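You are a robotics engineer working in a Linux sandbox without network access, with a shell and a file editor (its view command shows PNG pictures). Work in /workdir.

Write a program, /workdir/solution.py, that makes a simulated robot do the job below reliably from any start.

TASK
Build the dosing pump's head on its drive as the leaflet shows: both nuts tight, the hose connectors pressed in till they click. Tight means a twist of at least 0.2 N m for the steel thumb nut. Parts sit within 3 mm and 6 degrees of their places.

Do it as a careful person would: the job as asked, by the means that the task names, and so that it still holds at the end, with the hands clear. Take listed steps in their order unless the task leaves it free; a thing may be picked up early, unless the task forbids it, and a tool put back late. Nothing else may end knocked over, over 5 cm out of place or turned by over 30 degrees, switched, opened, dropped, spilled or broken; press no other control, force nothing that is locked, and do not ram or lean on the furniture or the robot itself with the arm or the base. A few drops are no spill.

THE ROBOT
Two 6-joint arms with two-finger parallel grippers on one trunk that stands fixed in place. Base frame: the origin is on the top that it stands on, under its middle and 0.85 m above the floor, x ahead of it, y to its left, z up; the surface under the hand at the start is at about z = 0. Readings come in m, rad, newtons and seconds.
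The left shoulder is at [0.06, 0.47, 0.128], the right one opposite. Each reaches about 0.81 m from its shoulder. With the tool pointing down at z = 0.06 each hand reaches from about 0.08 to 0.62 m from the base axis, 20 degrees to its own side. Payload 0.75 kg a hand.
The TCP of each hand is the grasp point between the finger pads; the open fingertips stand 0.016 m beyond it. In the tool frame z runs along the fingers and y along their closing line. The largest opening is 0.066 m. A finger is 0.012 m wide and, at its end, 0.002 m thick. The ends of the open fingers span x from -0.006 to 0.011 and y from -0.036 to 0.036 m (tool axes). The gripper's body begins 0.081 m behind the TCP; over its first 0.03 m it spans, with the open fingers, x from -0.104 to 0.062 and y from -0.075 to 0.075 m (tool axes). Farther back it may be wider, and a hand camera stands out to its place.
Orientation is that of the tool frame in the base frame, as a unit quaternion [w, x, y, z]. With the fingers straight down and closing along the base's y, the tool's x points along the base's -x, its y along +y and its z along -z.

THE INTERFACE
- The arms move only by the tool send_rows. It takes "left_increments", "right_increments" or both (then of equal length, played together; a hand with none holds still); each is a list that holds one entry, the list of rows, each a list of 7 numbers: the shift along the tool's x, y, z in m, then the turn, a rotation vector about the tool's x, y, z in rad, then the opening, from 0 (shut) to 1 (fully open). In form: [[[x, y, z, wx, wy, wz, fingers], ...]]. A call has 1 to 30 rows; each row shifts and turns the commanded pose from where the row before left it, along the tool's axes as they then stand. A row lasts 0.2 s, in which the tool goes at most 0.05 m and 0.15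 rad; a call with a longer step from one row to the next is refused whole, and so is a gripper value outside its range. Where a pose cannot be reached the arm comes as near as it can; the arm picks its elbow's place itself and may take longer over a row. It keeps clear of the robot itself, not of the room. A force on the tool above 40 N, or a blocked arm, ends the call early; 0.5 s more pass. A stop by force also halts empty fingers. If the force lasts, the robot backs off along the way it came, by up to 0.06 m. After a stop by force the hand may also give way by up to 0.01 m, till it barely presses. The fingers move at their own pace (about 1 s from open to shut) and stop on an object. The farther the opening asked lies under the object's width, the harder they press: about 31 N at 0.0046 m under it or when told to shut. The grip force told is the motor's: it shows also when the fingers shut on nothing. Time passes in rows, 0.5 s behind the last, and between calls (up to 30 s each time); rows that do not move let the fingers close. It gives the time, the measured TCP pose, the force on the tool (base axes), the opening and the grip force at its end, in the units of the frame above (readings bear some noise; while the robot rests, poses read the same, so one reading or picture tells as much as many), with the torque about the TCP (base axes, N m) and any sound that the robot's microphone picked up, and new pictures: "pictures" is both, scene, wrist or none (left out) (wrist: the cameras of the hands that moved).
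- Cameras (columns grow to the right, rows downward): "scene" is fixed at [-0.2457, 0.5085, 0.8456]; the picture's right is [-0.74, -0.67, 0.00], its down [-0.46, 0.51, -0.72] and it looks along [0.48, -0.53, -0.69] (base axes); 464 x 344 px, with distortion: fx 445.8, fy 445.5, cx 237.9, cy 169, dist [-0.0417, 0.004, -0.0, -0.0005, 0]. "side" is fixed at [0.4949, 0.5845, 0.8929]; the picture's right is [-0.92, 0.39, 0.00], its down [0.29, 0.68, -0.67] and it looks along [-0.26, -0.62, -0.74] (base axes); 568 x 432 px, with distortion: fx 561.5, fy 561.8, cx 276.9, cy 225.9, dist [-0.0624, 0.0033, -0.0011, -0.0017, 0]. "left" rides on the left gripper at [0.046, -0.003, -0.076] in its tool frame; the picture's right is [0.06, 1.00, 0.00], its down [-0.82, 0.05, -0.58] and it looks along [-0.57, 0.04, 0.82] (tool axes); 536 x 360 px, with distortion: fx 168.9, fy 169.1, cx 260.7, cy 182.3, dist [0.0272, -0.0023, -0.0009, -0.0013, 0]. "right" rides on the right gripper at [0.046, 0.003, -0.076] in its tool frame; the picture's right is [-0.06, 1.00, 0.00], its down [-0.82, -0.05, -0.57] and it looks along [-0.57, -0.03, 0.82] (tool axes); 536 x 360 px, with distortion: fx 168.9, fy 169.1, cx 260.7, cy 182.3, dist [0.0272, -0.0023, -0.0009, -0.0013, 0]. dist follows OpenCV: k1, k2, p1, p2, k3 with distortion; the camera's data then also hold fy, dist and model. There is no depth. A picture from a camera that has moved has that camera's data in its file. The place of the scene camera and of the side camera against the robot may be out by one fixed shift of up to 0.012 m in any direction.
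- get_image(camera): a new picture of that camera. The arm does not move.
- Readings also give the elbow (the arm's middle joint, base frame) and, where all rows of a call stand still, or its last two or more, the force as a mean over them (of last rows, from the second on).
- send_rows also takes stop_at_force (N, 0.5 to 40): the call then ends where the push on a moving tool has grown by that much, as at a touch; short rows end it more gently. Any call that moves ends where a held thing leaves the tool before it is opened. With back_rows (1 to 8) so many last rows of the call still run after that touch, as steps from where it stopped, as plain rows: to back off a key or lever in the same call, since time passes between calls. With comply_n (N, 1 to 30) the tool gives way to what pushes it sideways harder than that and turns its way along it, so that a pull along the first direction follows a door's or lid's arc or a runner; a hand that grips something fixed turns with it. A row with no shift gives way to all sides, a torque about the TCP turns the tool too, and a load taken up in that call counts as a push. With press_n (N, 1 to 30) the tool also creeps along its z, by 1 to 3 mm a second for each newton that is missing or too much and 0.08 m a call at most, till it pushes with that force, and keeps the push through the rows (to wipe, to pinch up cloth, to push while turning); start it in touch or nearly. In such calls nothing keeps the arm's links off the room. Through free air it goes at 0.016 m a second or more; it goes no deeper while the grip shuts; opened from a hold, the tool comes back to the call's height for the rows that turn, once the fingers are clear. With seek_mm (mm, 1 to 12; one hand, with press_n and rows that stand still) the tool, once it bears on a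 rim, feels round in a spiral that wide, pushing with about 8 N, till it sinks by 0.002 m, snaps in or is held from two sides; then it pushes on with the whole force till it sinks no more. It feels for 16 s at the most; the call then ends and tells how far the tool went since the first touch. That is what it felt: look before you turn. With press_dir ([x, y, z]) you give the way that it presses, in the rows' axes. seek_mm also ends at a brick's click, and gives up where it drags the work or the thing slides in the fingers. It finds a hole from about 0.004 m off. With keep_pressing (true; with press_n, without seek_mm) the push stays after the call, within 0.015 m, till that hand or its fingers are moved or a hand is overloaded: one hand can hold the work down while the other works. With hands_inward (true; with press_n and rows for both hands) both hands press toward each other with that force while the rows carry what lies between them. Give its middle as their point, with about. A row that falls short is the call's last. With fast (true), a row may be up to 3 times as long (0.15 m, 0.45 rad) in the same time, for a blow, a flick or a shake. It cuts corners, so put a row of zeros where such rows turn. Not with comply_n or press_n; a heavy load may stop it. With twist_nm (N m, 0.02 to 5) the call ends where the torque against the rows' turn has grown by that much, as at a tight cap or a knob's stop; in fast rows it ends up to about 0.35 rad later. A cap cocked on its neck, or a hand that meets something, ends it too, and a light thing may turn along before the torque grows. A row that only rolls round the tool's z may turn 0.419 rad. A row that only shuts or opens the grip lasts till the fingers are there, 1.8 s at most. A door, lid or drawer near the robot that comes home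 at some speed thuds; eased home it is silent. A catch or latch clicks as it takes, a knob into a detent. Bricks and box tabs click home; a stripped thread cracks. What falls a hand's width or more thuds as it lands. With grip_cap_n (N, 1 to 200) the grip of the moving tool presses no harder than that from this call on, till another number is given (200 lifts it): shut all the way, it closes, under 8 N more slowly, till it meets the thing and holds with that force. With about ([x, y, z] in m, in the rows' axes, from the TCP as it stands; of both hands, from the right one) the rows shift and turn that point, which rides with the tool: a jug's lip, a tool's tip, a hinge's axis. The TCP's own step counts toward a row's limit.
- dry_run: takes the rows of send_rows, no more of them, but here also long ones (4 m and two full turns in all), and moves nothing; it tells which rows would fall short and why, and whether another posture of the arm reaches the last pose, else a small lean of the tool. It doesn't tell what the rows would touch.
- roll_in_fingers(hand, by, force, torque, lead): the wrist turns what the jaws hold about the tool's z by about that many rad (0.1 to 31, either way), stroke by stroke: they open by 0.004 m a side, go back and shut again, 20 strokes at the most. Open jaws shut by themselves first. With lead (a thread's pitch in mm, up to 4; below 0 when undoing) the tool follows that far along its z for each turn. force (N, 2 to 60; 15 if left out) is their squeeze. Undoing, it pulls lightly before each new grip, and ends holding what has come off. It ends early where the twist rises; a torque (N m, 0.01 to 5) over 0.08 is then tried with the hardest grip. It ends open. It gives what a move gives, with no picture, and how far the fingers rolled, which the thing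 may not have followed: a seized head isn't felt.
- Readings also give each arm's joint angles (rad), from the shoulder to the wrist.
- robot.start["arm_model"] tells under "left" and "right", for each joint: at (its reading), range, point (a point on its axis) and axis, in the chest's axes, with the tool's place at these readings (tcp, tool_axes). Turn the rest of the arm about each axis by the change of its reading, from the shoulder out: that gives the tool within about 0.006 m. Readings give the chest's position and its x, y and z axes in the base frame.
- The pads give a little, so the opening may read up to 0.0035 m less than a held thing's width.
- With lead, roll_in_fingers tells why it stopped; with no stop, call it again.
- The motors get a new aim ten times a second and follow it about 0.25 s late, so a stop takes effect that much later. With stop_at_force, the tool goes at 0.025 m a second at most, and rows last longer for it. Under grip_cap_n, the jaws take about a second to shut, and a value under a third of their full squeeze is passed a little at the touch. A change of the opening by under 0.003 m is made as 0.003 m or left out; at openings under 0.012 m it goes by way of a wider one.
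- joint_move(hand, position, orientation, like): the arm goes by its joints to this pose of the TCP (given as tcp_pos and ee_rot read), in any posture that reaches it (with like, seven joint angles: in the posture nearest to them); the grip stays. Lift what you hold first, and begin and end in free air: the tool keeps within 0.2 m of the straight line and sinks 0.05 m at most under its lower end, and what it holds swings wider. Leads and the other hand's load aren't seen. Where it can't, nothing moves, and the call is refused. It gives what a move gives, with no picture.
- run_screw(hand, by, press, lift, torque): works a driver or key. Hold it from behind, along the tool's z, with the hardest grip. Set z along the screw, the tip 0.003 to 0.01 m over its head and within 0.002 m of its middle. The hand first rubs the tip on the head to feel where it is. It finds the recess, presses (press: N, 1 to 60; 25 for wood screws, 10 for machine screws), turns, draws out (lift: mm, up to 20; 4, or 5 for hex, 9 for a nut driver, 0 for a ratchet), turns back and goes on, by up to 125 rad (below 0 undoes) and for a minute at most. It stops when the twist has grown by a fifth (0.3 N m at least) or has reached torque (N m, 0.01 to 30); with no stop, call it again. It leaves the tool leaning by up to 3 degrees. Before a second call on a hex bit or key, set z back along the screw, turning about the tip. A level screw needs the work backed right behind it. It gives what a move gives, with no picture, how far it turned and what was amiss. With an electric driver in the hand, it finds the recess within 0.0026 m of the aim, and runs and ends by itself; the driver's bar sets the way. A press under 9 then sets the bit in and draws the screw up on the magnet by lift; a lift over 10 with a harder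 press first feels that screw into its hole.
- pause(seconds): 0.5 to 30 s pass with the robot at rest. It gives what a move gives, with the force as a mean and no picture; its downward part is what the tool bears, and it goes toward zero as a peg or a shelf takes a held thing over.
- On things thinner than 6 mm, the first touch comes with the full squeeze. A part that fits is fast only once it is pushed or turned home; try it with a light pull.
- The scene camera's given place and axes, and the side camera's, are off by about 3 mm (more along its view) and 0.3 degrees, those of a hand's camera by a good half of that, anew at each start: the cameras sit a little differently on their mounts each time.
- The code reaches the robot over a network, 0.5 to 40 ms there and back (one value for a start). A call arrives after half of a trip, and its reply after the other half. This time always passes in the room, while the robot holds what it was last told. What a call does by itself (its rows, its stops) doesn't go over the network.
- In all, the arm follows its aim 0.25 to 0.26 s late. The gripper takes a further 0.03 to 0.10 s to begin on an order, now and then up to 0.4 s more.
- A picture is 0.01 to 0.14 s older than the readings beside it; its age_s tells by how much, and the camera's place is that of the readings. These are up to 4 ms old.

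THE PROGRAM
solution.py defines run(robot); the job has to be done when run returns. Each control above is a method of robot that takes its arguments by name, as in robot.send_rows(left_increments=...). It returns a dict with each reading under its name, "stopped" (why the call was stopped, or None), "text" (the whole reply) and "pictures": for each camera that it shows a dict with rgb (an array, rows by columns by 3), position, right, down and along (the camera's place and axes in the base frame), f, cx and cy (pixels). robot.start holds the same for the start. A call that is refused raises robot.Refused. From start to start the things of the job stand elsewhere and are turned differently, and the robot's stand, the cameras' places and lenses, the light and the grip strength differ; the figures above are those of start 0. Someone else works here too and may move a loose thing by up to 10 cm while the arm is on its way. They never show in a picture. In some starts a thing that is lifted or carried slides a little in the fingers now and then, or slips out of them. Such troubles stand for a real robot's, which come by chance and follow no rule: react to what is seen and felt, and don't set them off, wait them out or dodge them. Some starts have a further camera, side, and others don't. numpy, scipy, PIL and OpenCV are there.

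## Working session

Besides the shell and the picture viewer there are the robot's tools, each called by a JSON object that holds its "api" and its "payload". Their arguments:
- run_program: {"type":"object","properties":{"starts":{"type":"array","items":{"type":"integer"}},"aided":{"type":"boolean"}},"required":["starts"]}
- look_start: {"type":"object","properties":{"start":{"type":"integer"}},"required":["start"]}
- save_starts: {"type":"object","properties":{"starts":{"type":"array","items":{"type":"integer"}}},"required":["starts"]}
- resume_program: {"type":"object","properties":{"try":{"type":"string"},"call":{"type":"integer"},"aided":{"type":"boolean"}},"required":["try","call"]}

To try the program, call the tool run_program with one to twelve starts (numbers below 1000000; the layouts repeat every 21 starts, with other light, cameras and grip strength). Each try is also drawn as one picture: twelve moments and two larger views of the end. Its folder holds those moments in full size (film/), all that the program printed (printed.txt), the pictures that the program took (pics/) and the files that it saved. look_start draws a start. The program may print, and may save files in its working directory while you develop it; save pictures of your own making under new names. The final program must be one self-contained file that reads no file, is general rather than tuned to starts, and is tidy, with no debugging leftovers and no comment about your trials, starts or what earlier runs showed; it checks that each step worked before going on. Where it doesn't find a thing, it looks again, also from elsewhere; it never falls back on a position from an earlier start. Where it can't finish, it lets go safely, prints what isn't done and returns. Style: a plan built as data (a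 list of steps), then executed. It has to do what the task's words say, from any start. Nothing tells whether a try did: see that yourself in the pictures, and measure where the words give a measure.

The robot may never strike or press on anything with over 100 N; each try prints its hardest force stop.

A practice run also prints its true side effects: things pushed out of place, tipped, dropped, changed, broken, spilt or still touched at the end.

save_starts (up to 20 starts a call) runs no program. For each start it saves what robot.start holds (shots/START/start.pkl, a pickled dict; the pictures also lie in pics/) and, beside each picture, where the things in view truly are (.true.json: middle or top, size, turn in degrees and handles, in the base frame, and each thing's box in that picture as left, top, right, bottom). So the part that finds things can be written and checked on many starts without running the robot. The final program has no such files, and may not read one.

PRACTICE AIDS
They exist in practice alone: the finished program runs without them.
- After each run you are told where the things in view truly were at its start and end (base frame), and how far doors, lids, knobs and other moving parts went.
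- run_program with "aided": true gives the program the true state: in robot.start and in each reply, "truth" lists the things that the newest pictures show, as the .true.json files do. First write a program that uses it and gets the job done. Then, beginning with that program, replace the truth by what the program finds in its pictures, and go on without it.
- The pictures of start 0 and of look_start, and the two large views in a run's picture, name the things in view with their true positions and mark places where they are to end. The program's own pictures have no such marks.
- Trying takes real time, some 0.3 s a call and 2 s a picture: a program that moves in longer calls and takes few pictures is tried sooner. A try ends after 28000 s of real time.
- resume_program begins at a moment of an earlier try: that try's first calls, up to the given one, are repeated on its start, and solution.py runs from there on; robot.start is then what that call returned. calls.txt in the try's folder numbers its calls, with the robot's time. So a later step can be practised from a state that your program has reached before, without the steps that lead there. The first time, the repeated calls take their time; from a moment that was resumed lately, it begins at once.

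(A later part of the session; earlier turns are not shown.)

```bash
cd /workdir && cat s/10_geo.py s/50_arm.py s/60_plan.py
```

```text
"""Builds the dosing pump's head on its drive, as the leaflet shows.

Lengths are in mm and angles in rad. Places are given in the station frame: its origin lies on the
table under the drive's shaft, x points away from the robot, y to the left and z up.
"""
from dataclasses import dataclass, field
from functools import cache, cached_property
from itertools import islice, product

import cv2
import numpy as np
from scipy.ndimage import gaussian_filter1d, maximum_filter

X, Y, Z = np.eye(3)
DEG = np.pi / 180
HANDS = ('right', 'left')


class Failed(Exception):
    """A step did not work out."""


# ---------------------------------------------------------------------------------- geometry

def turn(vector):
    return cv2.Rodrigues(np.array(vector, float))[0]


def turn_vector(R):
    return cv2.Rodrigues(np.ascontiguousarray(R))[0].ravel()


def unit(v):
    return v / np.maximum(np.linalg.norm(v, axis=-1, keepdims=True), 1e-12)


def length(v):
    return float(np.linalg.norm(v))


def angle(a, b):
    return float(np.arccos(np.clip(unit(a) @ unit(b), -1, 1)))


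def heading(v):
    return float(np.arctan2(v[1], v[0]))


def wrap(a, period=2 * np.pi):
    return (a + period / 2) % period - period / 2


def swing(a, b):
    """The shortest turn that takes direction a to direction b."""
    axis = np.cross(a, b)
    return turn(unit(axis if length(axis) > 1e-9 else np.cross(a, [.3, .5, .8])) * angle(a, b))


def pose(place=(0, 0, 0), R=np.eye(3)):
    T = np.eye(4)
    T[:3, :3], T[:3, 3] = R, place
    return T


def inverse(T):
    return pose(-T[:3, :3].T @ T[:3, 3], T[:3, :3].T)


def apply(T, points):
    return points @ T[:3, :3].T + T[:3, 3]


def shifted(T, shift):
    return pose(T[:3, 3] + shift, T[:3, :3])


def nudged(T, twist):
    """T shifted by twist[:3] and turned about its own origin by twist[3:]."""
    return pose(T[:3, 3] + twist[:3], turn(twist[3:]) @ T[:3, :3])


def twist_to(A, B):
    return np.r_[B[:3, 3] - A[:3, 3], turn_vector(B[:3, :3] @ A[:3, :3].T)]


def facing(yaw, pitch=0.0):
    """Tool axes with the fingers down and the camera looking toward yaw; pitch tips them forward."""
    return turn(yaw * Z) @ turn(-pitch * Y) @ np.diag([-1.0, 1.0, -1.0])


def spread(*deviations):
    return np.diag(np.square(np.concatenate([np.atleast_1d(d) for d in deviations]), dtype=float))


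def rectangle(half_x, half_y, x=0.0, y=0.0):
    return [(x + i * half_x, y + j * half_y) for i, j in ((-1, -1), (1, -1), (1, 1), (-1, 1))]


# ------------------------------------------------------------------------------------ motion

ROW_SHIFT, ROW_TURN = 45.0, 0.135      # what a row covers at full speed
FRICTION = np.array([3.7, 9.6, 8.0, 3.3, 3.9, 3.7]) * 1e-3      # lag at which a joint begins to turn
WAIST_LIMIT = 1.33                     # turned farther inward, the arm would meet the robot's body
STIFFNESS = np.array([45, 265, 230, 40, 60, 7]) * 1e3           # N mm per rad of lag


class Arm:
    """One arm. Its joints rest short of their aims by friction and weight: the lag. Each move
    adds the lag that is to be expected, and corrects that figure by where the joints came to rest."""

    def __init__(self, robot, hand, calibration):
        self.robot, self.hand, self.calibration = robot, hand, calibration
        self.chain = calibration.chains[hand]
        self.handedness = np.sign(self.chain.axes[5] @ self.chain.home[:3, 2])
        self.reply = robot.start
        self.lag = self._play(self.q)[0]
        self.asked_opening = min(self.opening, FULL_OPENING)

    def reading(self, name):
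        return self.reply[f'{self.hand}_{name}']

    @property
    def q(self):
        return np.array(self.reading('joint angles'))[JOINTS]

    @property
    def opening(self):
        return 1000 * self.reading('opening')

    @property
    def tool(self):
        return self.tool_at(self.q)

    def tool_at(self, q):
        return self.calibration.links(self.hand, q)[0]

    def solve(self, goal, near=None, margin=.1):
        """Joint readings that reach the goal with some margin left in every joint, or None."""
        q = self.calibration.readings(self.hand, goal, near)
        if q is None or (q < self.chain.limits[:, 0] + margin).any() or (q > self.chain.limits[:, 1] - margin).any():
            return None
        return q if q[0] < WAIST_LIMIT - .4 * margin and q[2] > .28 + margin and q[4] > .1 + margin else None

    def _play(self, q):
        """The middle and the half width of the band in which each joint's lag lies."""
        lever = self.chain.levers(q)
        middle = np.array([0, 1 - 40 * lever[1], -8.3, -100 * lever[3], -90 * lever[4], 0]) * 1e-3
        return middle, FRICTION + np.array([0, .03 * (lever[1] - .35), 0, 0, 0, 0])

    def line(self, goal, speed=ROW_SHIFT, start=None):
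        """The joint readings, row by row, of a straight move."""
        q = self.q if start is None else start
        T, path = self.tool_at(q), []
        twist = twist_to(T, goal)
        count = int(np.ceil(max(length(twist[:3]) / speed, length(twist[3:]) / ROW_TURN, 1)))
        for share in np.arange(1, count + 1) / count:
            q = self.calibration.readings(self.hand, nudged(T, share * twist), q)
            if q is None:
                raise Failed('a pose is out of reach')
            path.append(q)
        return path

    def sweep(self, goal, start=None):
        """The joint readings, row by row, of a move on which the joints turn together."""
        start = self.q if start is None else start
        shares = np.linspace(0, 1, 9)
        poses = [self.chain.forward(start + share * (goal - start))[0] for share in shares]
        twists = [twist_to(a, b) for a, b in zip(poses, poses[1:])]
        rows = np.cumsum([0] + [max(length(t[:3]) / ROW_SHIFT, length(t[3:]) / ROW_TURN, 1e-6) for t in twists])
        marks = np.linspace(0, rows[-1], int(np.ceil(rows[-1])) + 1)[1:]
        return [start + share * (goal - start) for share in np.interp(marks, rows, shares)]

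    def follow(self, path, opening=None, touching=False):
        """Runs along the path and comes gently to rest; touching says that something may hold it up."""
        if opening is not None:
            self.asked_opening = opening
        last = path[-1] - ([self.q] + path)[-2]
        if abs(last).max() > .02:
            path = path[:-1] + [path[-1] - .4 * last, path[-1] - .1 * last, path[-1]]
        else:
            path = path + path[-1:]
        start = q = self.q
        middle, band = self._play(q)
        side = np.clip((self.lag - middle) / band, -1, 1)
        aims = [q + self.lag]
        for goal in path:
            side = np.clip(side + (goal - q) / 5e-4, -1, 1)
            middle, band = self._play(goal)
            aims.append(goal + middle + side * band)
            q = goal
        rows = self._rows([self.chain.forward(aim)[0] for aim in aims])
        for first in range(0, len(rows), 30):
            self.send(rows[first:first + 30])
        self.lag = aims[-1] - self.q
        if not touching:
            slid = (abs(self.q - start) > 4e-3) & (abs(side) == 1)
            usual = np.where(slid, middle + side * band, np.clip(self.lag, middle - band, middle + band))
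            self.lag += .7 * (usual - self.lag)

    def _rows(self, aims):
        rows = []
        for a, b in zip(aims, aims[1:]):
            twist = twist_to(a, b)
            count = int(np.ceil(max(length(twist[:3]) / 49.5, length(twist[3:]) / .149, 1)))
            for share in np.arange(count) / count:
                axes = nudged(a, share * twist)[:3, :3]
                rows.append([*(twist[:3] @ axes / count / 1000), *(twist[3:] @ axes / count)])
        return rows

    def send(self, rows, **options):
        grip = float(np.clip(self.asked_opening / FULL_OPENING, 0, 1))
        rows = [[float(value) for value in row] + [grip] for row in rows]
        try:
            self.reply = self.robot.send_rows(**{self.hand + '_increments': [rows]}, pictures='none', **options)
        except self.robot.Refused as refusal:
            raise Failed(f'a move of the {self.hand} arm was refused ({refusal})') from refusal
        if self.reply['stopped'] or 'out of reach' in self.reply['text']:
            self.lag = np.zeros(6)
            if not (options and 'torque' in str(self.reply['stopped'])):
                raise Failed(f'the {self.hand} arm was stopped ({self.reply["stopped"] or "out of reach"})')

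    def go(self, goal, speed=ROW_SHIFT, **options):
        self.follow(self.line(goal, speed), **options)

    def press(self, goal, force):
        """Aims the joints so that the fingertips, if they are held up at the goal, push straight down."""
        q = self.line(goal)[-1]
        T, axes, points = self.chain.forward(q)
        torques = -force * joint_twists(axes, points, T[:3, 3] + 15 * T[:3, 2])[2]
        aims = np.linspace(self.q + self.lag, q + self._play(q)[0] + torques / STIFFNESS, 4 if force > 3 else 2)
        self.send(self._rows([self.chain.forward(aim)[0] for aim in aims]) + [[0] * 6] * 2 * (force > 3))
        self.lag = aims[-1] - self.q

    @property
    def spin(self):
        """How far the wrist is rolled about the tool's z."""
        return self.handedness * self.q[5]

    def rolled(self, goal, spin):
        """The goal pose, turned about the tool's z until the wrist has this spin."""
        q = self.calibration.readings(self.hand, goal)
        if q is None:
            raise Failed('a pose is out of reach')
        return self.tool_at(np.r_[q[:5], self.handedness * spin])

    def roll(self, by, step, **options):
        """Rolls the wrist alone about the tool's z, in 28 rows at most, and tells how far it went."""
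        start = self.q
        amount = by + np.sign(by) * FRICTION[5] - self.handedness * self.lag[5]
        count = max(int(np.ceil(abs(amount) / step)), 1)
        self.send([[0, 0, 0, 0, 0, amount / count]] * min(count, 28) + [[0] * 6] * 2, **options)
        if not self.reply['stopped']:
            self.lag += start - self.q
            self.lag[5] += self.handedness * amount * min(28 / count, 1)
        return self.handedness * (self.q[5] - start[5])

    def set_fingers(self, opening):
        self.asked_opening = opening
        self.send([[0] * 6])

    def shoot(self):
        return Shot(self.hand, self.robot.get_image(camera=self.hand)['pictures'][self.hand], self.q, self.opening)


# ---------------------------------------------------------------------------------- planning

FINGER_END, PAD_MIDDLE, PAD_HALF_WIDTH = 18.0, 1.0, 6.0     # in the tool frame
APPROACH = 32.0                 # the straight stretch before a grip
HOVER = 24.0                    # the straight stretch before a carried part meets its seat
STEEPEST = 52 * DEG             # the most that the tool leans
EASY, HANDLING = 7.0, 4.0       # costs: of a transfer that leaves nothing to wish, and of gripping once more
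ANY_YAW = range(0, 360, 15)
OTHER_END = pose(R=turn(np.pi * Y))


@dataclass(eq=False)
class Part:
    kind: str
    T: np.ndarray

    @property
    def shape(self):
        return SHAPES[self.kind]

    @property
    def body(self):
        return self.shape, self.T

    @property
    def place(self):
        return self.T[:3, 3]

    @property
    def tilt(self):
        return angle(self.T[:3, 2], Z)

    @property
    def lying(self):
        return self.kind in ROUND and .4 < self.tilt < np.pi - .4


@dataclass(frozen=True)
class Handle:
    """Where a kind of part is held."""
    centre: tuple       # in the part's frame
    width: float
    dip: float          # how far the fingers' ends may reach below the centre
    play: float         # room beside each finger as it comes down
    yaws: tuple         # of the tool about the part's axis, in degrees
    tilts: tuple        # of the tool about its closing line, either way, in degrees

    @property
    def opening(self):
        return self.width + 2 * self.play


ROUND = ('roller', 'nut', 'connector')
ROUND_TILTS = (0, 7, 15, 30, 42, 45, 48, 60, 75, 82, 90, 98, 105, 120, 132, 135, 138)
HANDLES = {'rotor': Handle((0, 0, 0), 56, 3, 5, ANY_YAW, (0, 12, 24)),
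           'disc': Handle((0, 0, 0), 56, 3, 5, ANY_YAW, (0, 12, 24)),
           'roller': Handle((0, 0, 0), 16, 5, 4.5, ANY_YAW, ROUND_TILTS),
           'nut': Handle((0, 0, 2), 25.4, 7, 4.5, ANY_YAW, ROUND_TILTS),
           'cassette': Handle((44, 0, 49), 12, 7, 6, (90, 270), (0, 12, 22, 28, 35)),
           'cover': Handle((0, 0, 19), 18.2, 8, 6, ANY_YAW, (0, 12, 22, 30)),
           'connector': Handle((0, 0, 0), 13.8, 5, 4.5, ANY_YAW, ROUND_TILTS)}
# A round part that lies can also be held by its two ends; yaws and tilts then count from the upright.
END_HANDLES = {kind: Handle((0, 0, 0), width, 5, 4, (90, 270), (0, 10, 20, 30))
               for kind, width in zip(ROUND, (17, 16, 36))}
# Grips for cramped places: by how much the pads are set off sideways and upward, and what that costs.
CRAMPED = [(-3, 0, 3), (3, 0, 3), (0, 3, 3)]


@dataclass(eq=False)
class Seat:
    """A place to which a part can be taken."""
    poses: list             # in which the part may sit there
    depth: float = 0.0      # how far above the seat the part begins to engage
    drop: float = 0.0       # how far above the seat it is let go, to slide down by itself
    lean: float = STEEPEST  # the most that the tool may lean there
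    holder: object = None   # the shape against which the part is lined up


def turned_poses(kind, T, yaws):
    """T turned about the upright by each of the yaws; a roller may also stand on its other end."""
    ends = (np.eye(4), OTHER_END) if kind == 'roller' else (np.eye(4),)
    return [nudged(T, np.r_[0, 0, 0, yaw * DEG * Z]) @ end for end in ends for yaw in yaws]


@dataclass
class Transfer:
    """A way to carry a part to a seat in one grip."""
    arm: Arm
    handle: Handle
    grip: np.ndarray        # the tool's pose in the part's frame
    seat: Seat
    goal: np.ndarray        # the part's pose on the seat
    cost: float


@cache
def hand_points(opening):
    """Points on the hand in the tool frame, and the room that each of them needs."""
    def block(low, high, step):
        grid = np.array(list(product(*(np.linspace(a, b, int((b - a) / step) + 2) for a, b in zip(low, high)))))
        return grid[(np.isclose(grid, low) | np.isclose(grid, high)).any(1)]

    finger = []
    for back in (0, 4, 8, 13, 18, 24, 31, 39, 47, 55, 63, 74, 86):
        share = min(back / 63, 1)
        finger.append(block((-5 - 23 * share, opening / 2 + 8 * share, FINGER_END - back),
                            (7 + 25 * share, opening / 2 + 3 + 29 * share, FINGER_END - back), 4 + 6 * share))
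    finger = np.unique(np.vstack(finger), axis=0)
    points = np.vstack([finger, finger * [1, -1, 1],
                        block((-25, -75, -106), (25, 75, -81), 14),         # rail
                        block((25, -14, -100), (62, 14, -66), 12),          # camera
                        block((-104, -22, -145), (-25, 22, -98), 16),       # bracket
                        block((-35, -32, -215), (35, 32, -106), 24)])       # motors
    return points, np.interp(FINGER_END - points[:, 2], (0, 20, 100), (.8, 2, 5))


def room_shape():
    """The furniture round the work, in the base frame."""
    s = Shape()
    s.box((228, -1000, 0), (590, -535, 170))                # instrument
    s.box((130, 335, 0), (620, 600, 115))                   # glassware
    s.box((440, 335, 0), (620, 600, 185))
    s.post((0, 0), 52, 0, 600)                              # pole
    for y in (-470, 470):                                   # the arms' feet
        s.post((60, y), 110, 0, 20)
        s.post((60, y), 68, 0, 180)
    return s


def table_shape():
    s = Shape()
    s.box((-1200, -1200, -100), (1200, 1200, 0))
    return s


def leaflet_shape():
    """The leaning sheet: x runs along its foot, y up the sheet and z out of its face."""
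    s = Shape()
    s.border(rectangle(210, 148.5, y=148.5), 0, Z, None, 'bright', [30, 20], trim=6, outward=1e-3)
    s.box((-214, -4, -100), (214, 300, 0))
    return s


ROOM, TABLE, LEAFLET = room_shape(), table_shape(), leaflet_shape()
LEANING_BACK = turn(27 * DEG * Y) @ np.array([[0, 0, -1], [-1, 0, 0], [0, 1, 0]])


def gaps(points, needed, bodies, far=20.0):
    """For each body, the least room that the points have beyond what they need."""
    least = np.full(len(bodies), far)
    for i, (shape, T) in enumerate(bodies):
        local, reach = apply(inverse(T), points), (far + needed)[:, None]
        near = ((local > shape.bounds[0] - reach) & (local < shape.bounds[1] + reach)).all(1)
        if near.any():
            least[i] = min(far, (shape.distance(local[near]) - needed[near]).min())
    return least


def clearances(arm, q, opening, bodies, load=np.zeros((0, 3))):
    """The room to spare between each body and the arm at readings q, with its load's points."""
    tool, _, joints = arm.calibration.links(arm.hand, q)
    points, needed = hand_points(round(opening))
    points = np.vstack([apply(tool, np.vstack([points, load])), np.linspace(joints[2], joints[4], 8)])
    return gaps(points, np.r_[needed, np.zeros(len(load)), np.full(8, 45)], bodies)


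def posture_cost(q):
    """Grows as the arm nears a stretched elbow, a straight wrist or the end of the wrist's roll."""
    return 8 * max(.7 - q[2], 0) + 4 * max(.6 - q[4], 0) + 3 * max(abs(q[5]) - 2.3, 0) + .2 * abs(q[5]) + .3 * abs(q[3])


def levelled(T):
    """The pose of a round part, turned about its own axis so that its y is level."""
    z = T[:3, 2]
    y = unit(np.cross(Z, z))
    return pose(T[:3, 3], straightened([np.cross(y, z), y, z]))


def grips(part):
    """Handles, poses of the tool in the part's frame and their costs; the cheapest come first."""
    side, found = HANDLES[part.kind], []
    ways = [(side, (0, 180) if part.lying else side.yaws, np.eye(3), 0)]
    if part.lying:
        ways.append((END_HANDLES[part.kind], END_HANDLES[part.kind].yaws, turn(-np.pi / 2 * Y), 2))
    for handle, yaws, frame, fee in ways:
        for tilt, yaw in product({*handle.tilts, *np.negative(handle.tilts)}, yaws):
            R = frame @ facing(yaw * DEG, tilt * DEG)
            axes = part.T[:3, :3] @ R
            lean, standing = angle(axes[:, 2], -Z), abs(wrap(tilt * DEG, np.pi))
            if lean > STEEPEST or abs(axes[2, 1]) > .35:
                continue
            slant = max(standing * (standing < STEEPEST), lean * part.lying)    # of the fingers against the ground
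            for aside, up, cost in [(0, 0, 0)] + CRAMPED * bool(part.kind in ROUND and handle is side and lean < .55):
                beyond = (handle.dip - up - PAD_HALF_WIDTH * np.sin(slant)) / np.cos(slant)
                place = handle.centre - R @ [PAD_MIDDLE + aside, 0, FINGER_END - beyond]
                found.append((handle, pose(place, R), fee + cost + slant / (15 * DEG)))
    return sorted(found, key=lambda grip: grip[2])


def stops(kind, lying):
    """Seats on the board at which a part can be set down to be gripped anew."""
    if kind == 'connector' and not lying:
        return [Seat(turned_poses(kind, pose((*hole, BLOCK_TOP + 8)), ANY_YAW), depth=10, holder=BLOCK)
                for hole in BLOCK_HOLES]
    rest = next(rest for rest in RESTS[kind] if rest.tilt == 90 * lying)
    spots = [pose((x, y, BOARD_TOP + rest.height), rest.axes(0))
             for y in (-135, 135, -190, 190, -245, 245) for x in (-10, -70, 50)]
    if lying or kind == 'cassette':
        return [Seat(turned_poses(kind, spot, [yaw])) for spot in spots for yaw in range(0, 360, 45)]
    return [Seat(turned_poses(kind, spot, range(0, 360, 30))) for spot in spots]


class Planner:
    """Finds grips and routes for one part among the other bodies."""

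    def __init__(self, arms, bodies):
        self.arms, self.bodies, self.known, self.grips = arms, bodies, {}, cache(grips)
        self.floors = np.array([shape in (TABLE, BOARD, BLOCK) for shape, _ in bodies])

    def stance(self, arm, tool, away, opening):
        """The cost of taking up the tool pose from a place that is shifted by away; infinite if it can't be."""
        key = (arm.hand, opening, *np.round(tool[:3, 3], 1), *np.round(np.r_[tool[:3, :3].ravel(), away], 2))
            self.known[key] = np.inf
            q = arm.solve(tool)
            outer = None if q is None else arm.solve(shifted(tool, away), q)
            if outer is not None and (inner := clearances(arm, q, opening, self.bodies)).min() >= 0:
                way = min(clearances(arm, p, opening, self.bodies).min() for p in ((q + outer) / 2, outer))
                room = min((inner + 6 * self.floors).min(), way)
                if room >= 0:
                    self.known[key] = max(posture_cost(q), posture_cost(outer)) + 12 / (2 + room)

    def direct(self, part, seat):
        """The cheapest route of one transfer, or None."""
        best, bound, goals = None, np.inf, np.array(seat.poses)
        for (handle, grip, cost), arm in product(self.grips(part), self.arms):
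            if cost + 1 >= bound:
                break
            up = goals[:, 2] @ grip
            fitting = (up[:, 2] < -np.cos(seat.lean)) & (abs(up[:, 1]) < .1)
            if not fitting.any():
                continue
            pick = part.T @ grip
            cost += self.stance(arm, pick, -APPROACH * pick[:3, 2], handle.opening)
            for goal in goals[fitting & (cost < bound)]:
                put = shifted(goal, seat.drop * Z) @ grip
                total = cost + .2 * angle(pick[:3, 0], put[:3, 0])
                if total < bound:
                    total += self.stance(arm, put, (seat.depth - seat.drop + HOVER) * Z, handle.opening)
                    if total < bound + 1:
                        best, bound = Transfer(arm, handle, grip, seat, goal, total), total - 1
        return best and [best]

    def is_free(self, kind, seat):
        points = apply(seat.poses[0], np.vstack([SHAPES[kind].skin, HANDLES[kind].centre]))
        room = gaps(points, np.zeros(len(points)), self.bodies)
        return room[~self.floors].min() > 12 and room.min() > -1 - seat.depth

    def by_way_of(self, part, seats, onward):
        """Up to three routes that lead to one of the seats, and from there on as onward plans them."""
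        firsts = (self.direct(part, seat) for seat in seats if self.is_free(part.kind, seat))
        routes = (first + rest for first in firsts if first and (rest := onward(Part(part.kind, first[0].goal))))
        return list(islice(routes, 3))

    def route(self, part, seat):
        """The cheapest transfers that take the part to the seat: at once, or stood up, or first laid anew."""
        def cheapest(routes):
            return min(filter(None, routes), key=route_cost, default=None)

        def stood(part):
            return cheapest(self.by_way_of(part, stops(part.kind, False), lambda part: self.direct(part, seat)))

        if part.lying:
            part.T = levelled(part.T)
        best = self.direct(part, seat)
        if route_cost(best) > EASY + HANDLING:
            best = cheapest([best, stood(part)])
        if part.kind in ROUND and route_cost(best) > 2.5 * (EASY + HANDLING):
            best = cheapest([best, *self.by_way_of(part, stops(part.kind, True), stood)])
        return best


def route_cost(route):
    return sum(transfer.cost + HANDLING for transfer in route) if route else np.inf


def plan_travel(arm, goal, opening, bodies, load):
    """A path to the goal's posture that goes as high as it must to keep clear."""
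    def raised(q, height):
        while arm.tool_at(q)[2, 3] < height and q[1] > -1.2:
            q = q - [0, .04, 0, 0, -.03 * (q[4] < 1.9), 0]
        return q

    def room(postures):
        return min(clearances(arm, q, opening, bodies, load).min() for q in postures)

    start, options = arm.q, []
    wanted = min(16, room([start, goal]) - 2)
    for height in (0, 90, 130, 170, 210, 250, 300):
        up, over = raised(start, height), raised(goal, height)
        path = [q for a, b in ((start, up), (up, over), (over, goal)) if a is not b for q in arm.sweep(b, a)]
        options.append((room(a + share * (b - a) for a, b in zip([start] + path, path) for share in (.5, 1)), path))
        if options[-1][0] >= wanted:
            return path
    spare, path = max(options, key=lambda option: option[0])
    if spare < min(wanted, 2):
        raise Failed('there is no clear way for the hand')
    return path
```

```bash
cd /workdir && cat x/harness.py build.py ed.py dev.py; cat s/40_calib.py
```

```text
# ---- development harness
import pickle, time, os, sys, traceback, builtins
np.set_printoptions(precision=1, suppress=True, linewidth=200)
LOG=[]; CLOCK=[0]; OFFSET=[0]; RESUME=None; STOP=None; TRUE={}
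def dbg(*a):
    with open('dbg.txt','a') as f: builtins.print('[%d %.0f]'%(len(LOG),CLOCK[0]),*[round(x,2) if isinstance(x,float) else x for x in a],file=f)
def print(*a):
    dbg('**',*a)
    if a[0]!='done:': builtins.print('%.0f'%CLOCK[0],*a,flush=True)
def note(r):
    t=r.get('truth')
    if t: TRUE['last']=t['things'] if isinstance(t,dict) else t; TRUE.setdefault('all',[]).extend(TRUE['last'])
class Logged:
    def __init__(s,robot): s._r=robot; s.start=robot.start; s.Refused=robot.Refused; note(robot.start)
    def __getattr__(s,name):
        def call(**k):
            t=time.time(); r=getattr(s._r,name)(**k); CLOCK[0]=r.get('clock',CLOCK[0]); note(r)
            c=dict(r); c['pictures']={n:{**p,'rgb':cv2.imencode('.png',p['rgb'])[1]} for n,p in r.get('pictures',{}).items()}
            LOG.append((name,k,c,time.time()-t))
            if 'heard' in r.get('text','') or r.get('stopped'): dbg('   !!',extra(r)[:150])
            return r
        return call
def extra(r): return ' | '.join(l for l in r['text'].split('\n') if l and not l.startswith(('left_','right_','chest','clock','right joints','left joints','pictures','truth')))
KIND={'pump rotor': 'rotor', 'rotor disc': 'disc', 'pump roller': 'roller', 'steel thumb nut': 'nut', 'tube cassette': 'cassette', 'pump cover': 'cover', 'hose connector': 'connector'}
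MIDDLE={'rotor':(0,0,12.4),'cassette':(-8,0,29.5),'cover':(0,0,12.8)}
def true_frame():
    d=[t for t in TRUE['all'] if t['name']=='pump drive'][-1]; yaw=(d['yaw']+90)*DEG
    return inverse(pose(np.r_[d['centre'][:2],0]*1000+5*turn(yaw*Z)[:,0],turn(yaw*Z)))
def true_of(job,part,T):
    c=[t for t in TRUE.get('last',[]) if KIND.get(t['name'])==part.kind]
    if not c: return ''
    p=apply(T,np.array(MIDDLE.get(part.kind,(0,0,0)),float)); t=min(c,key=lambda t:length(apply(true_frame(),np.array(t['centre'])*1000)-p))
    return 'TRUE-est %s tilt %d/%.0f'%((apply(true_frame(),np.array(t['centre'])*1000)-p).round(1),t['tilt'],angle(T[:3,2],Z)/DEG)
def truth(job):
    if 'all' not in TRUE: return
    seen={(t['name'],tuple(t['centre'])):t for t in TRUE['all'][-250:] if t['name'] in KIND}
    for t in seen.values():
        p=apply(true_frame(),np.array(t['centre'])*1000)
        m=[q for q in job.loose if q.kind==KIND[t['name']] and length((q.place-p)[:2])<16]
        if p[2]<70 and not m: dbg('MISSED',t['name'],p,t['tilt'])
        elif m and abs(m[0].tilt/DEG-t['tilt'])>10: dbg('TILT',t['name'],p,t['tilt'],m[0].tilt/DEG)
NAMES=('Arm','Part','Calibration','Chain','Transfer','Step','Load','Handle')
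def save_state(job,name):
    robots=[(a,a.robot,a.reply) for a in job.arms.values()]
    for a,_,r in robots: a.robot=None; a.reply={k:v for k,v in r.items() if k!='pictures'}
    d={k:v for k,v in job.__dict__.items() if k not in('robot','views')}; d['done']=[s.name for s in job.done]; d['call']=len(LOG)+OFFSET[0]
    class P(pickle.Pickler):
        def persistent_id(s,o):
            if isinstance(o,type) and o.__name__ in NAMES: return o.__name__
    with open(f'state_{name}.pkl','wb') as f: P(f).dump(d)
    for a,rb,r in robots: a.robot=rb; a.reply=r
    dbg('== state',name,'call',d['call'],'cpu',round(time.process_time()))
def load_state(job,path):
    class U(pickle.Unpickler):
        def persistent_load(s,p): return globals()[p]
    job.__dict__.update(U(open(path,'rb')).load()); OFFSET[0]=job.call
    job.done=[s for s in PLAN if s.name in job.done]
    for a in job.arms.values(): a.robot=job.robot; a.reply={**a.reply,**job.robot.start}
def dump(r): pickle.dump((r.start,LOG),open('log.pkl','wb'))
def checkpoint(job):
    save_state(job,len(job.done)); dump(job.robot)
    if STOP is not None and len(job.done)>=STOP: raise KeyboardInterrupt
_run=run
def run(robot):
    r=Logged(robot); t=time.time()
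    if RESUME:
        def init(s,robot): s.robot=robot; load_state(s,RESUME)
        Job.__init__=init; Job.set_up=lambda s:None
    try: _run(r)
    except KeyboardInterrupt: pass
    except Exception: dbg(traceback.format_exc()); traceback.print_exc(file=sys.stdout)
    finally:
        dump(r); builtins.print('sim',round(CLOCK[0]),'real',round(time.time()-t),'in calls',round(sum(l[3] for l in LOG)),'pictures',sum(l[0]=='get_image' for l in LOG),'cpu',round(time.process_time()))
"""python3 build.py final | dev [NAME=value ...]"""
import glob,sys
src=''.join(open(f).read() for f in sorted(glob.glob('/workdir/s/[0-9]*.py')))
if sys.argv[1]=='final': src=''.join(l for l in src.splitlines(True) if not l.rstrip().endswith('#D'))
else: src+=open('/workdir/x/harness.py').read()+''.join(a+'\n' for a in sys.argv[2:])
compile(src,'solution.py','exec'); open('/workdir/solution.py','w').write(src); print(len(src.splitlines()),'lines')
class Ed:
    def __init__(s,f): s.f='/workdir/s/'+f if '/' not in f else f; s.t=open(s.f).read()
    def rep(s,a,b):
        assert s.t.count(a)==1,(s.t.count(a),a); s.t=s.t.replace(a,b); open(s.f,'w').write(s.t); return s
    def between(s,a,b,new):
        i=s.t.index(a); j=s.t.index(b,i+1) if b else len(s.t); s.t=s.t[:i]+new+s.t[j:]; open(s.f,'w').write(s.t); return s
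"""dev helpers: loads the solution's modules as one namespace"""
import glob,pickle,json,sys,time,os
import numpy as np, cv2
from tl import sheet
np.set_printoptions(precision=2,suppress=True,linewidth=200)
for _f in sorted(glob.glob('/workdir/s/[0-9]*.py')): exec(compile(open(_f).read(),_f,'exec'))
def dbg(*a): print(*[round(x,2) if isinstance(x,float) else x for x in a])
def overlay(view,items,s=2,crop=None,label=''):
    im=cv2.resize(view.image[:,:,::-1].clip(0,255).astype(np.uint8),None,fx=s,fy=s,interpolation=cv2.INTER_CUBIC)
    for i,(shape,T) in enumerate(items):
        m=view.match(shape,T,[b for j,b in enumerate(items) if j!=i],2)
        if not m: continue
        P,px,n,w=m; uv=view.project(apply(T,P)); r=((px-uv)*n).sum(1)
        for u,ok in zip((uv+.5)*s-.5,(abs(r)<.8)&(w>.3)): cv2.circle(im,(int(round(u[0])),int(round(u[1]))),int(s>=3),(0,255,0) if ok else (0,0,255),-1)
    if crop is not None:
        u=view.project(np.array(crop[0],float))*s; im=cv2.getRectSubPix(im,(crop[1],crop[2]),(float(u[0]),float(u[1])))
    im=im[::-1,::-1].copy(); cv2.putText(im,label,(4,14),0,.5,(0,255,255),1); return im
def load(run):
    st,L=pickle.load(open(glob.glob(f'/workdir/runs/{run}*/log.pkl')[0] if not os.path.exists(run) else run,'rb'))
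    for l in L:
        for p in l[2].get('pictures',{}).values(): p['rgb']=cv2.imdecode(p['rgb'],1)
    return st,L
def pics(run,idx,crop=(170,130,370,290),s=2.6,cols=3,out='v/a.png'):
    st,L=load(run); ims=[]
    for i in idx:
        while not L[i-1][2].get('pictures'): i-=1
        im=list(L[i-1][2]['pictures'].values())[0]['rgb'][::-1,::-1,::-1]
        if crop: im=im[crop[1]:crop[3],crop[0]:crop[2]]
        im=cv2.resize(im,None,fx=s,fy=s,interpolation=cv2.INTER_CUBIC); cv2.putText(im,str(i),(4,14),0,.5,(0,255,255),1); ims.append(im)
    sheet(ims,out,cols,1,rot=False)


# ------------------------------------------------------------------ kinematics and calibration

JOINTS = [0, 1, 3, 4, 5, 6]      # the readings that belong to the six real joints
READING_NOISE = 0.9e-3
HAND_CENTRE = 120.0              # the hand's weight acts this far behind the TCP


def rotation_of(quaternion):
    w, *axis = unit(np.array(quaternion, float))
    return turn(unit(np.array(axis)) * 2 * np.arctan2(length(axis), w))


def straightened(columns):
    u, _, v = np.linalg.svd(np.array(columns, float).T)
    return u @ v


def stated_pose(picture):
    """The pose in the base frame that a picture gives for its camera."""
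    axes = straightened([picture[axis] for axis in ('right', 'down', 'along')])
    return pose(1000 * np.array(picture['position']), axes)


@dataclass
class Shot:
    """A picture from a hand's camera, with the readings that go with it."""
    hand: str
    picture: dict
    q: np.ndarray
    opening: float


class Chain:
    """The joints of one arm, in the base frame."""

    def __init__(self, start, hand):
        model, chest = start['arm_model'][hand], np.array(start['chest position'])
        self.zero = np.array(model['at'])[JOINTS]
        self.limits = np.array(model['range'])[JOINTS]
        self.points = 1000 * (np.array(model['point'])[JOINTS] + chest)
        self.axes = unit(np.array(model['axis'], float)[JOINTS])
        self.home = pose(1000 * (np.array(model['tcp']) + chest), straightened(model['tool_axes']))

    def forward(self, q):
        """The tool's pose, and the axis of each joint with a point on it."""
        R, shift, axes, points = np.eye(3), np.zeros(3), np.empty((6, 3)), np.empty((6, 3))
        for i in range(6):
            axes[i], points[i] = R @ self.axes[i], R @ self.points[i] + shift
            R = R @ turn(self.axes[i] * (q[i] - self.zero[i]))
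            shift = points[i] - R @ self.points[i]
        return pose(shift, R) @ self.home, axes, points

    def levers(self, q):
        """The lever that the hand's weight has about each joint, in m."""
        T, axes, points = self.forward(q)
        arm = T[:3, 3] - HAND_CENTRE * T[:3, 2] - points
        return (axes[:, 1] * arm[:, 0] - axes[:, 0] * arm[:, 1]) / 1000

    def inverse(self, goal, q):
        """Joint angles near q that reach the goal, or None."""
        for _ in range(14):
            T, axes, points = self.forward(q)
            miss = twist_to(T, goal)
            if length(miss[:3]) < .02 and length(miss[3:]) < 1e-4:
                return q
            step = np.linalg.solve(joint_twists(axes, points, T[:3, 3]) + 1e-9 * np.eye(6), miss)
            q = q + step / max(1, abs(step).max() / .5)
        return None

    def usual_posture(self, goal):
        """A guess at the joint angles, with the elbow up and the forearm not rolled."""
        wrist = goal[:3, 3] - 200 * goal[:3, 2]
        q = np.array([heading(wrist - self.points[0]) * np.sign(self.axes[0, 2]), 0.2, 1.5, 0.0, 1.3, 0.0])
        T, axes, _ = self.forward(q)
        R = T[:3, :3]
        q[5] = heading(R.T @ swing(goal[:3, 2], R[:, 2]) @ goal[:3, 0]) * np.sign(axes[5] @ R[:, 2])
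        return q


def joint_twists(axes, points, place):
    return np.vstack([np.cross(axes, place - points).T, axes.T])


class Calibration:
    """Where the station stands, and how the hands truly lie against their readings.

    The unknowns are the station's x, y and yaw in the base frame and, for each arm, the offsets of
    its six joints, the sag of shoulder, elbow and wrist, and the twist of its camera on its mount.
    """
    SAGGING = np.array([[0, 1, 0, 0, 0, 0], [0, 0, 1, 0, 0, 0], [0, 0, 0, 1, 1, 0]], float).T
    ARM_SPREAD = np.r_[[.02] * 3, [.03] * 2, .04, [.012] * 3, [1.5] * 3, [.004] * 3]

    def __init__(self, start):
        self.chains = {hand: Chain(start, hand) for hand in HANDS}
        self.mounts, self.sightings = {}, []
        arm = np.r_[np.zeros(6), 0, -.025, -.012, np.zeros(6)]
        self.expected = np.r_[np.zeros(3), arm, arm]
        self.deviation = np.r_[30, 30, .1, self.ARM_SPREAD, self.ARM_SPREAD]
        for hand in HANDS:
            tool = pose(1000 * np.array(start[hand + '_tcp_pos']), rotation_of(start[hand + '_ee_rot']))
            self.mounts[hand] = inverse(tool) @ stated_pose(start['pictures'][hand])
        self.values, self.covariance = self.expected.copy(), spread(self.deviation)

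    @staticmethod
    def _columns(hand):
        first = 3 + 15 * HANDS.index(hand)
        return slice(first, first + 15)

    @property
    def base(self):
        """The base frame's pose in the station frame."""
        return inverse(pose((*self.values[:2], 0), turn(self.values[2] * Z)))

    def set_station(self, place, yaw):
        self.values[:3] = self.expected[:3] = (*place[:2], yaw)

    def check_mount(self, hand, picture):
        """Corrects the camera's place on the hand by where the open fingers show in its picture."""
        view = View(picture, self.mounts[hand])
        fit = fit_shape(FINGERS, np.eye(4), [view], spread([2] * 3, [1e-5] * 3), (6, 4, 2.5, 1.5))
        if fit.score > .75:
            self.mounts[hand] = inverse(fit.T) @ view.T
            self.deviation[self._columns(hand)][9:12] = .4
        return fit.score > .75

    def mount(self, hand):
        twist = self.values[self._columns(hand)][9:]
        return self.mounts[hand] @ pose(twist[:3], turn(twist[3:]))

    def _bend(self, hand, q):
        values = self.values[self._columns(hand)]
        return values[:6] + self.chains[hand].levers(q) * (self.SAGGING @ values[6:9])

    def links(self, hand, q):
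        """The tool's true pose at readings q, and the joints' axes with a point on each."""
        T, axes, points = self.chains[hand].forward(q + self._bend(hand, q))
        base = self.base
        return base @ T, axes @ base[:3, :3].T, apply(base, points)

    def readings(self, hand, goal, near=None):
        """The joint readings at which the tool truly has the goal pose, or None."""
        chain, goal = self.chains[hand], inverse(self.base) @ goal
        q = chain.inverse(goal, chain.usual_posture(goal) if near is None else near + self._bend(hand, near))
        if q is None:
            return None
        if near is None:
            q[5] = wrap(q[5])
        return q - self._bend(hand, q - self._bend(hand, q))

    def camera(self, hand, q):
        """The camera's pose, how it depends on the unknowns, and its covariance from the readings."""
        tool, axes, points = self.links(hand, q)
        T = tool @ self.mount(hand)
        joints = joint_twists(axes, points, T[:3, 3])
        slope = np.zeros((6, len(self.values)))
        slope[:3, :2] = -self.base[:3, :2]
        slope[:, 2] = np.r_[-np.cross(Z, T[:3, 3]), -Z]
        slope[:, self._columns(hand)] = np.c_[joints, joints * self.chains[hand].levers(q) @ self.SAGGING,
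                                              np.kron(np.eye(2), T[:3, :3])]
        return T, slope, READING_NOISE ** 2 * joints @ joints.T + spread([.25] * 3, [5e-4] * 3)

    def learn(self, hand, q, T, covariance):
        """Takes in a measured camera pose and solves for the unknowns anew."""
        self.sightings.append((hand, q, T, covariance))
        for _ in range(3 if len(self.sightings) < 12 else 1):
            weight = np.diag(self.deviation ** -2.0)
            pull = weight @ (self.expected - self.values)
            for hand, q, T, covariance in self.sightings:
                predicted, slope, noise = self.camera(hand, q)
                miss, trust = twist_to(predicted, T), np.linalg.inv(covariance + noise)
                doubt = np.linalg.inv(covariance + noise + slope @ self.covariance @ slope.T)
                trust /= 1 + miss @ doubt @ miss / 30
                weight += slope.T @ trust @ slope
                pull += slope.T @ trust @ miss
            self.values += np.linalg.solve(weight, pull)
        self.covariance = np.linalg.inv(weight)

    def locate(self, shot, landmarks, blockers, loaded, learn):
        """The view of a shot, with its camera's pose fitted to the edges of the landmarks if they show."""
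        T, slope, noise = self.camera(shot.hand, shot.q)
        view = View(shot.picture, T)
        view.tool = T @ inverse(self.mount(shot.hand))
        view.cover_fingers(view.tool, shot.opening)
        prior = 2 * (noise + slope @ self.covariance @ slope.T) + loaded * spread([1.5] * 3, [.008] * 3)
        doubt = view.focal[0] * (np.sqrt(np.trace(prior[3:, 3:])) + np.sqrt(np.trace(prior[:3, :3])) / 250)
        reaches = [r for r in (18, 13, 9, 6, 4) if r < 2.5 * doubt] + [3, 2, 1.5]
        sizes, ways = np.linalg.eigh(prior[3:, 3:])
        rolls = (0, -1, 1, -2, 2) if sizes[2] > .015 ** 2 else (0,)
        guesses = [nudged(pose(view.eye), np.r_[0, 0, 0, .7 * roll * np.sqrt(sizes[2]) * ways[:, 2]]) @ pose(-view.eye)
                   for roll in rolls]
        fit = max((fit_shape(landmarks, np.eye(4), [view], prior, reaches, blockers, view.eye, guess)
                   for guess in guesses), key=lambda fit: fit.score)
        view.score = fit.score  #D
        if fit.score > .5 and fit.count >= 20:
            view.anchor(fit.T)
            if learn:
                covariance = np.linalg.inv(fit.weight + np.linalg.inv(spread([30] * 3, [.2] * 3)))
                self.learn(shot.hand, shot.q, nudged(view.T, -covariance @ fit.pull), covariance)
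        return view
```

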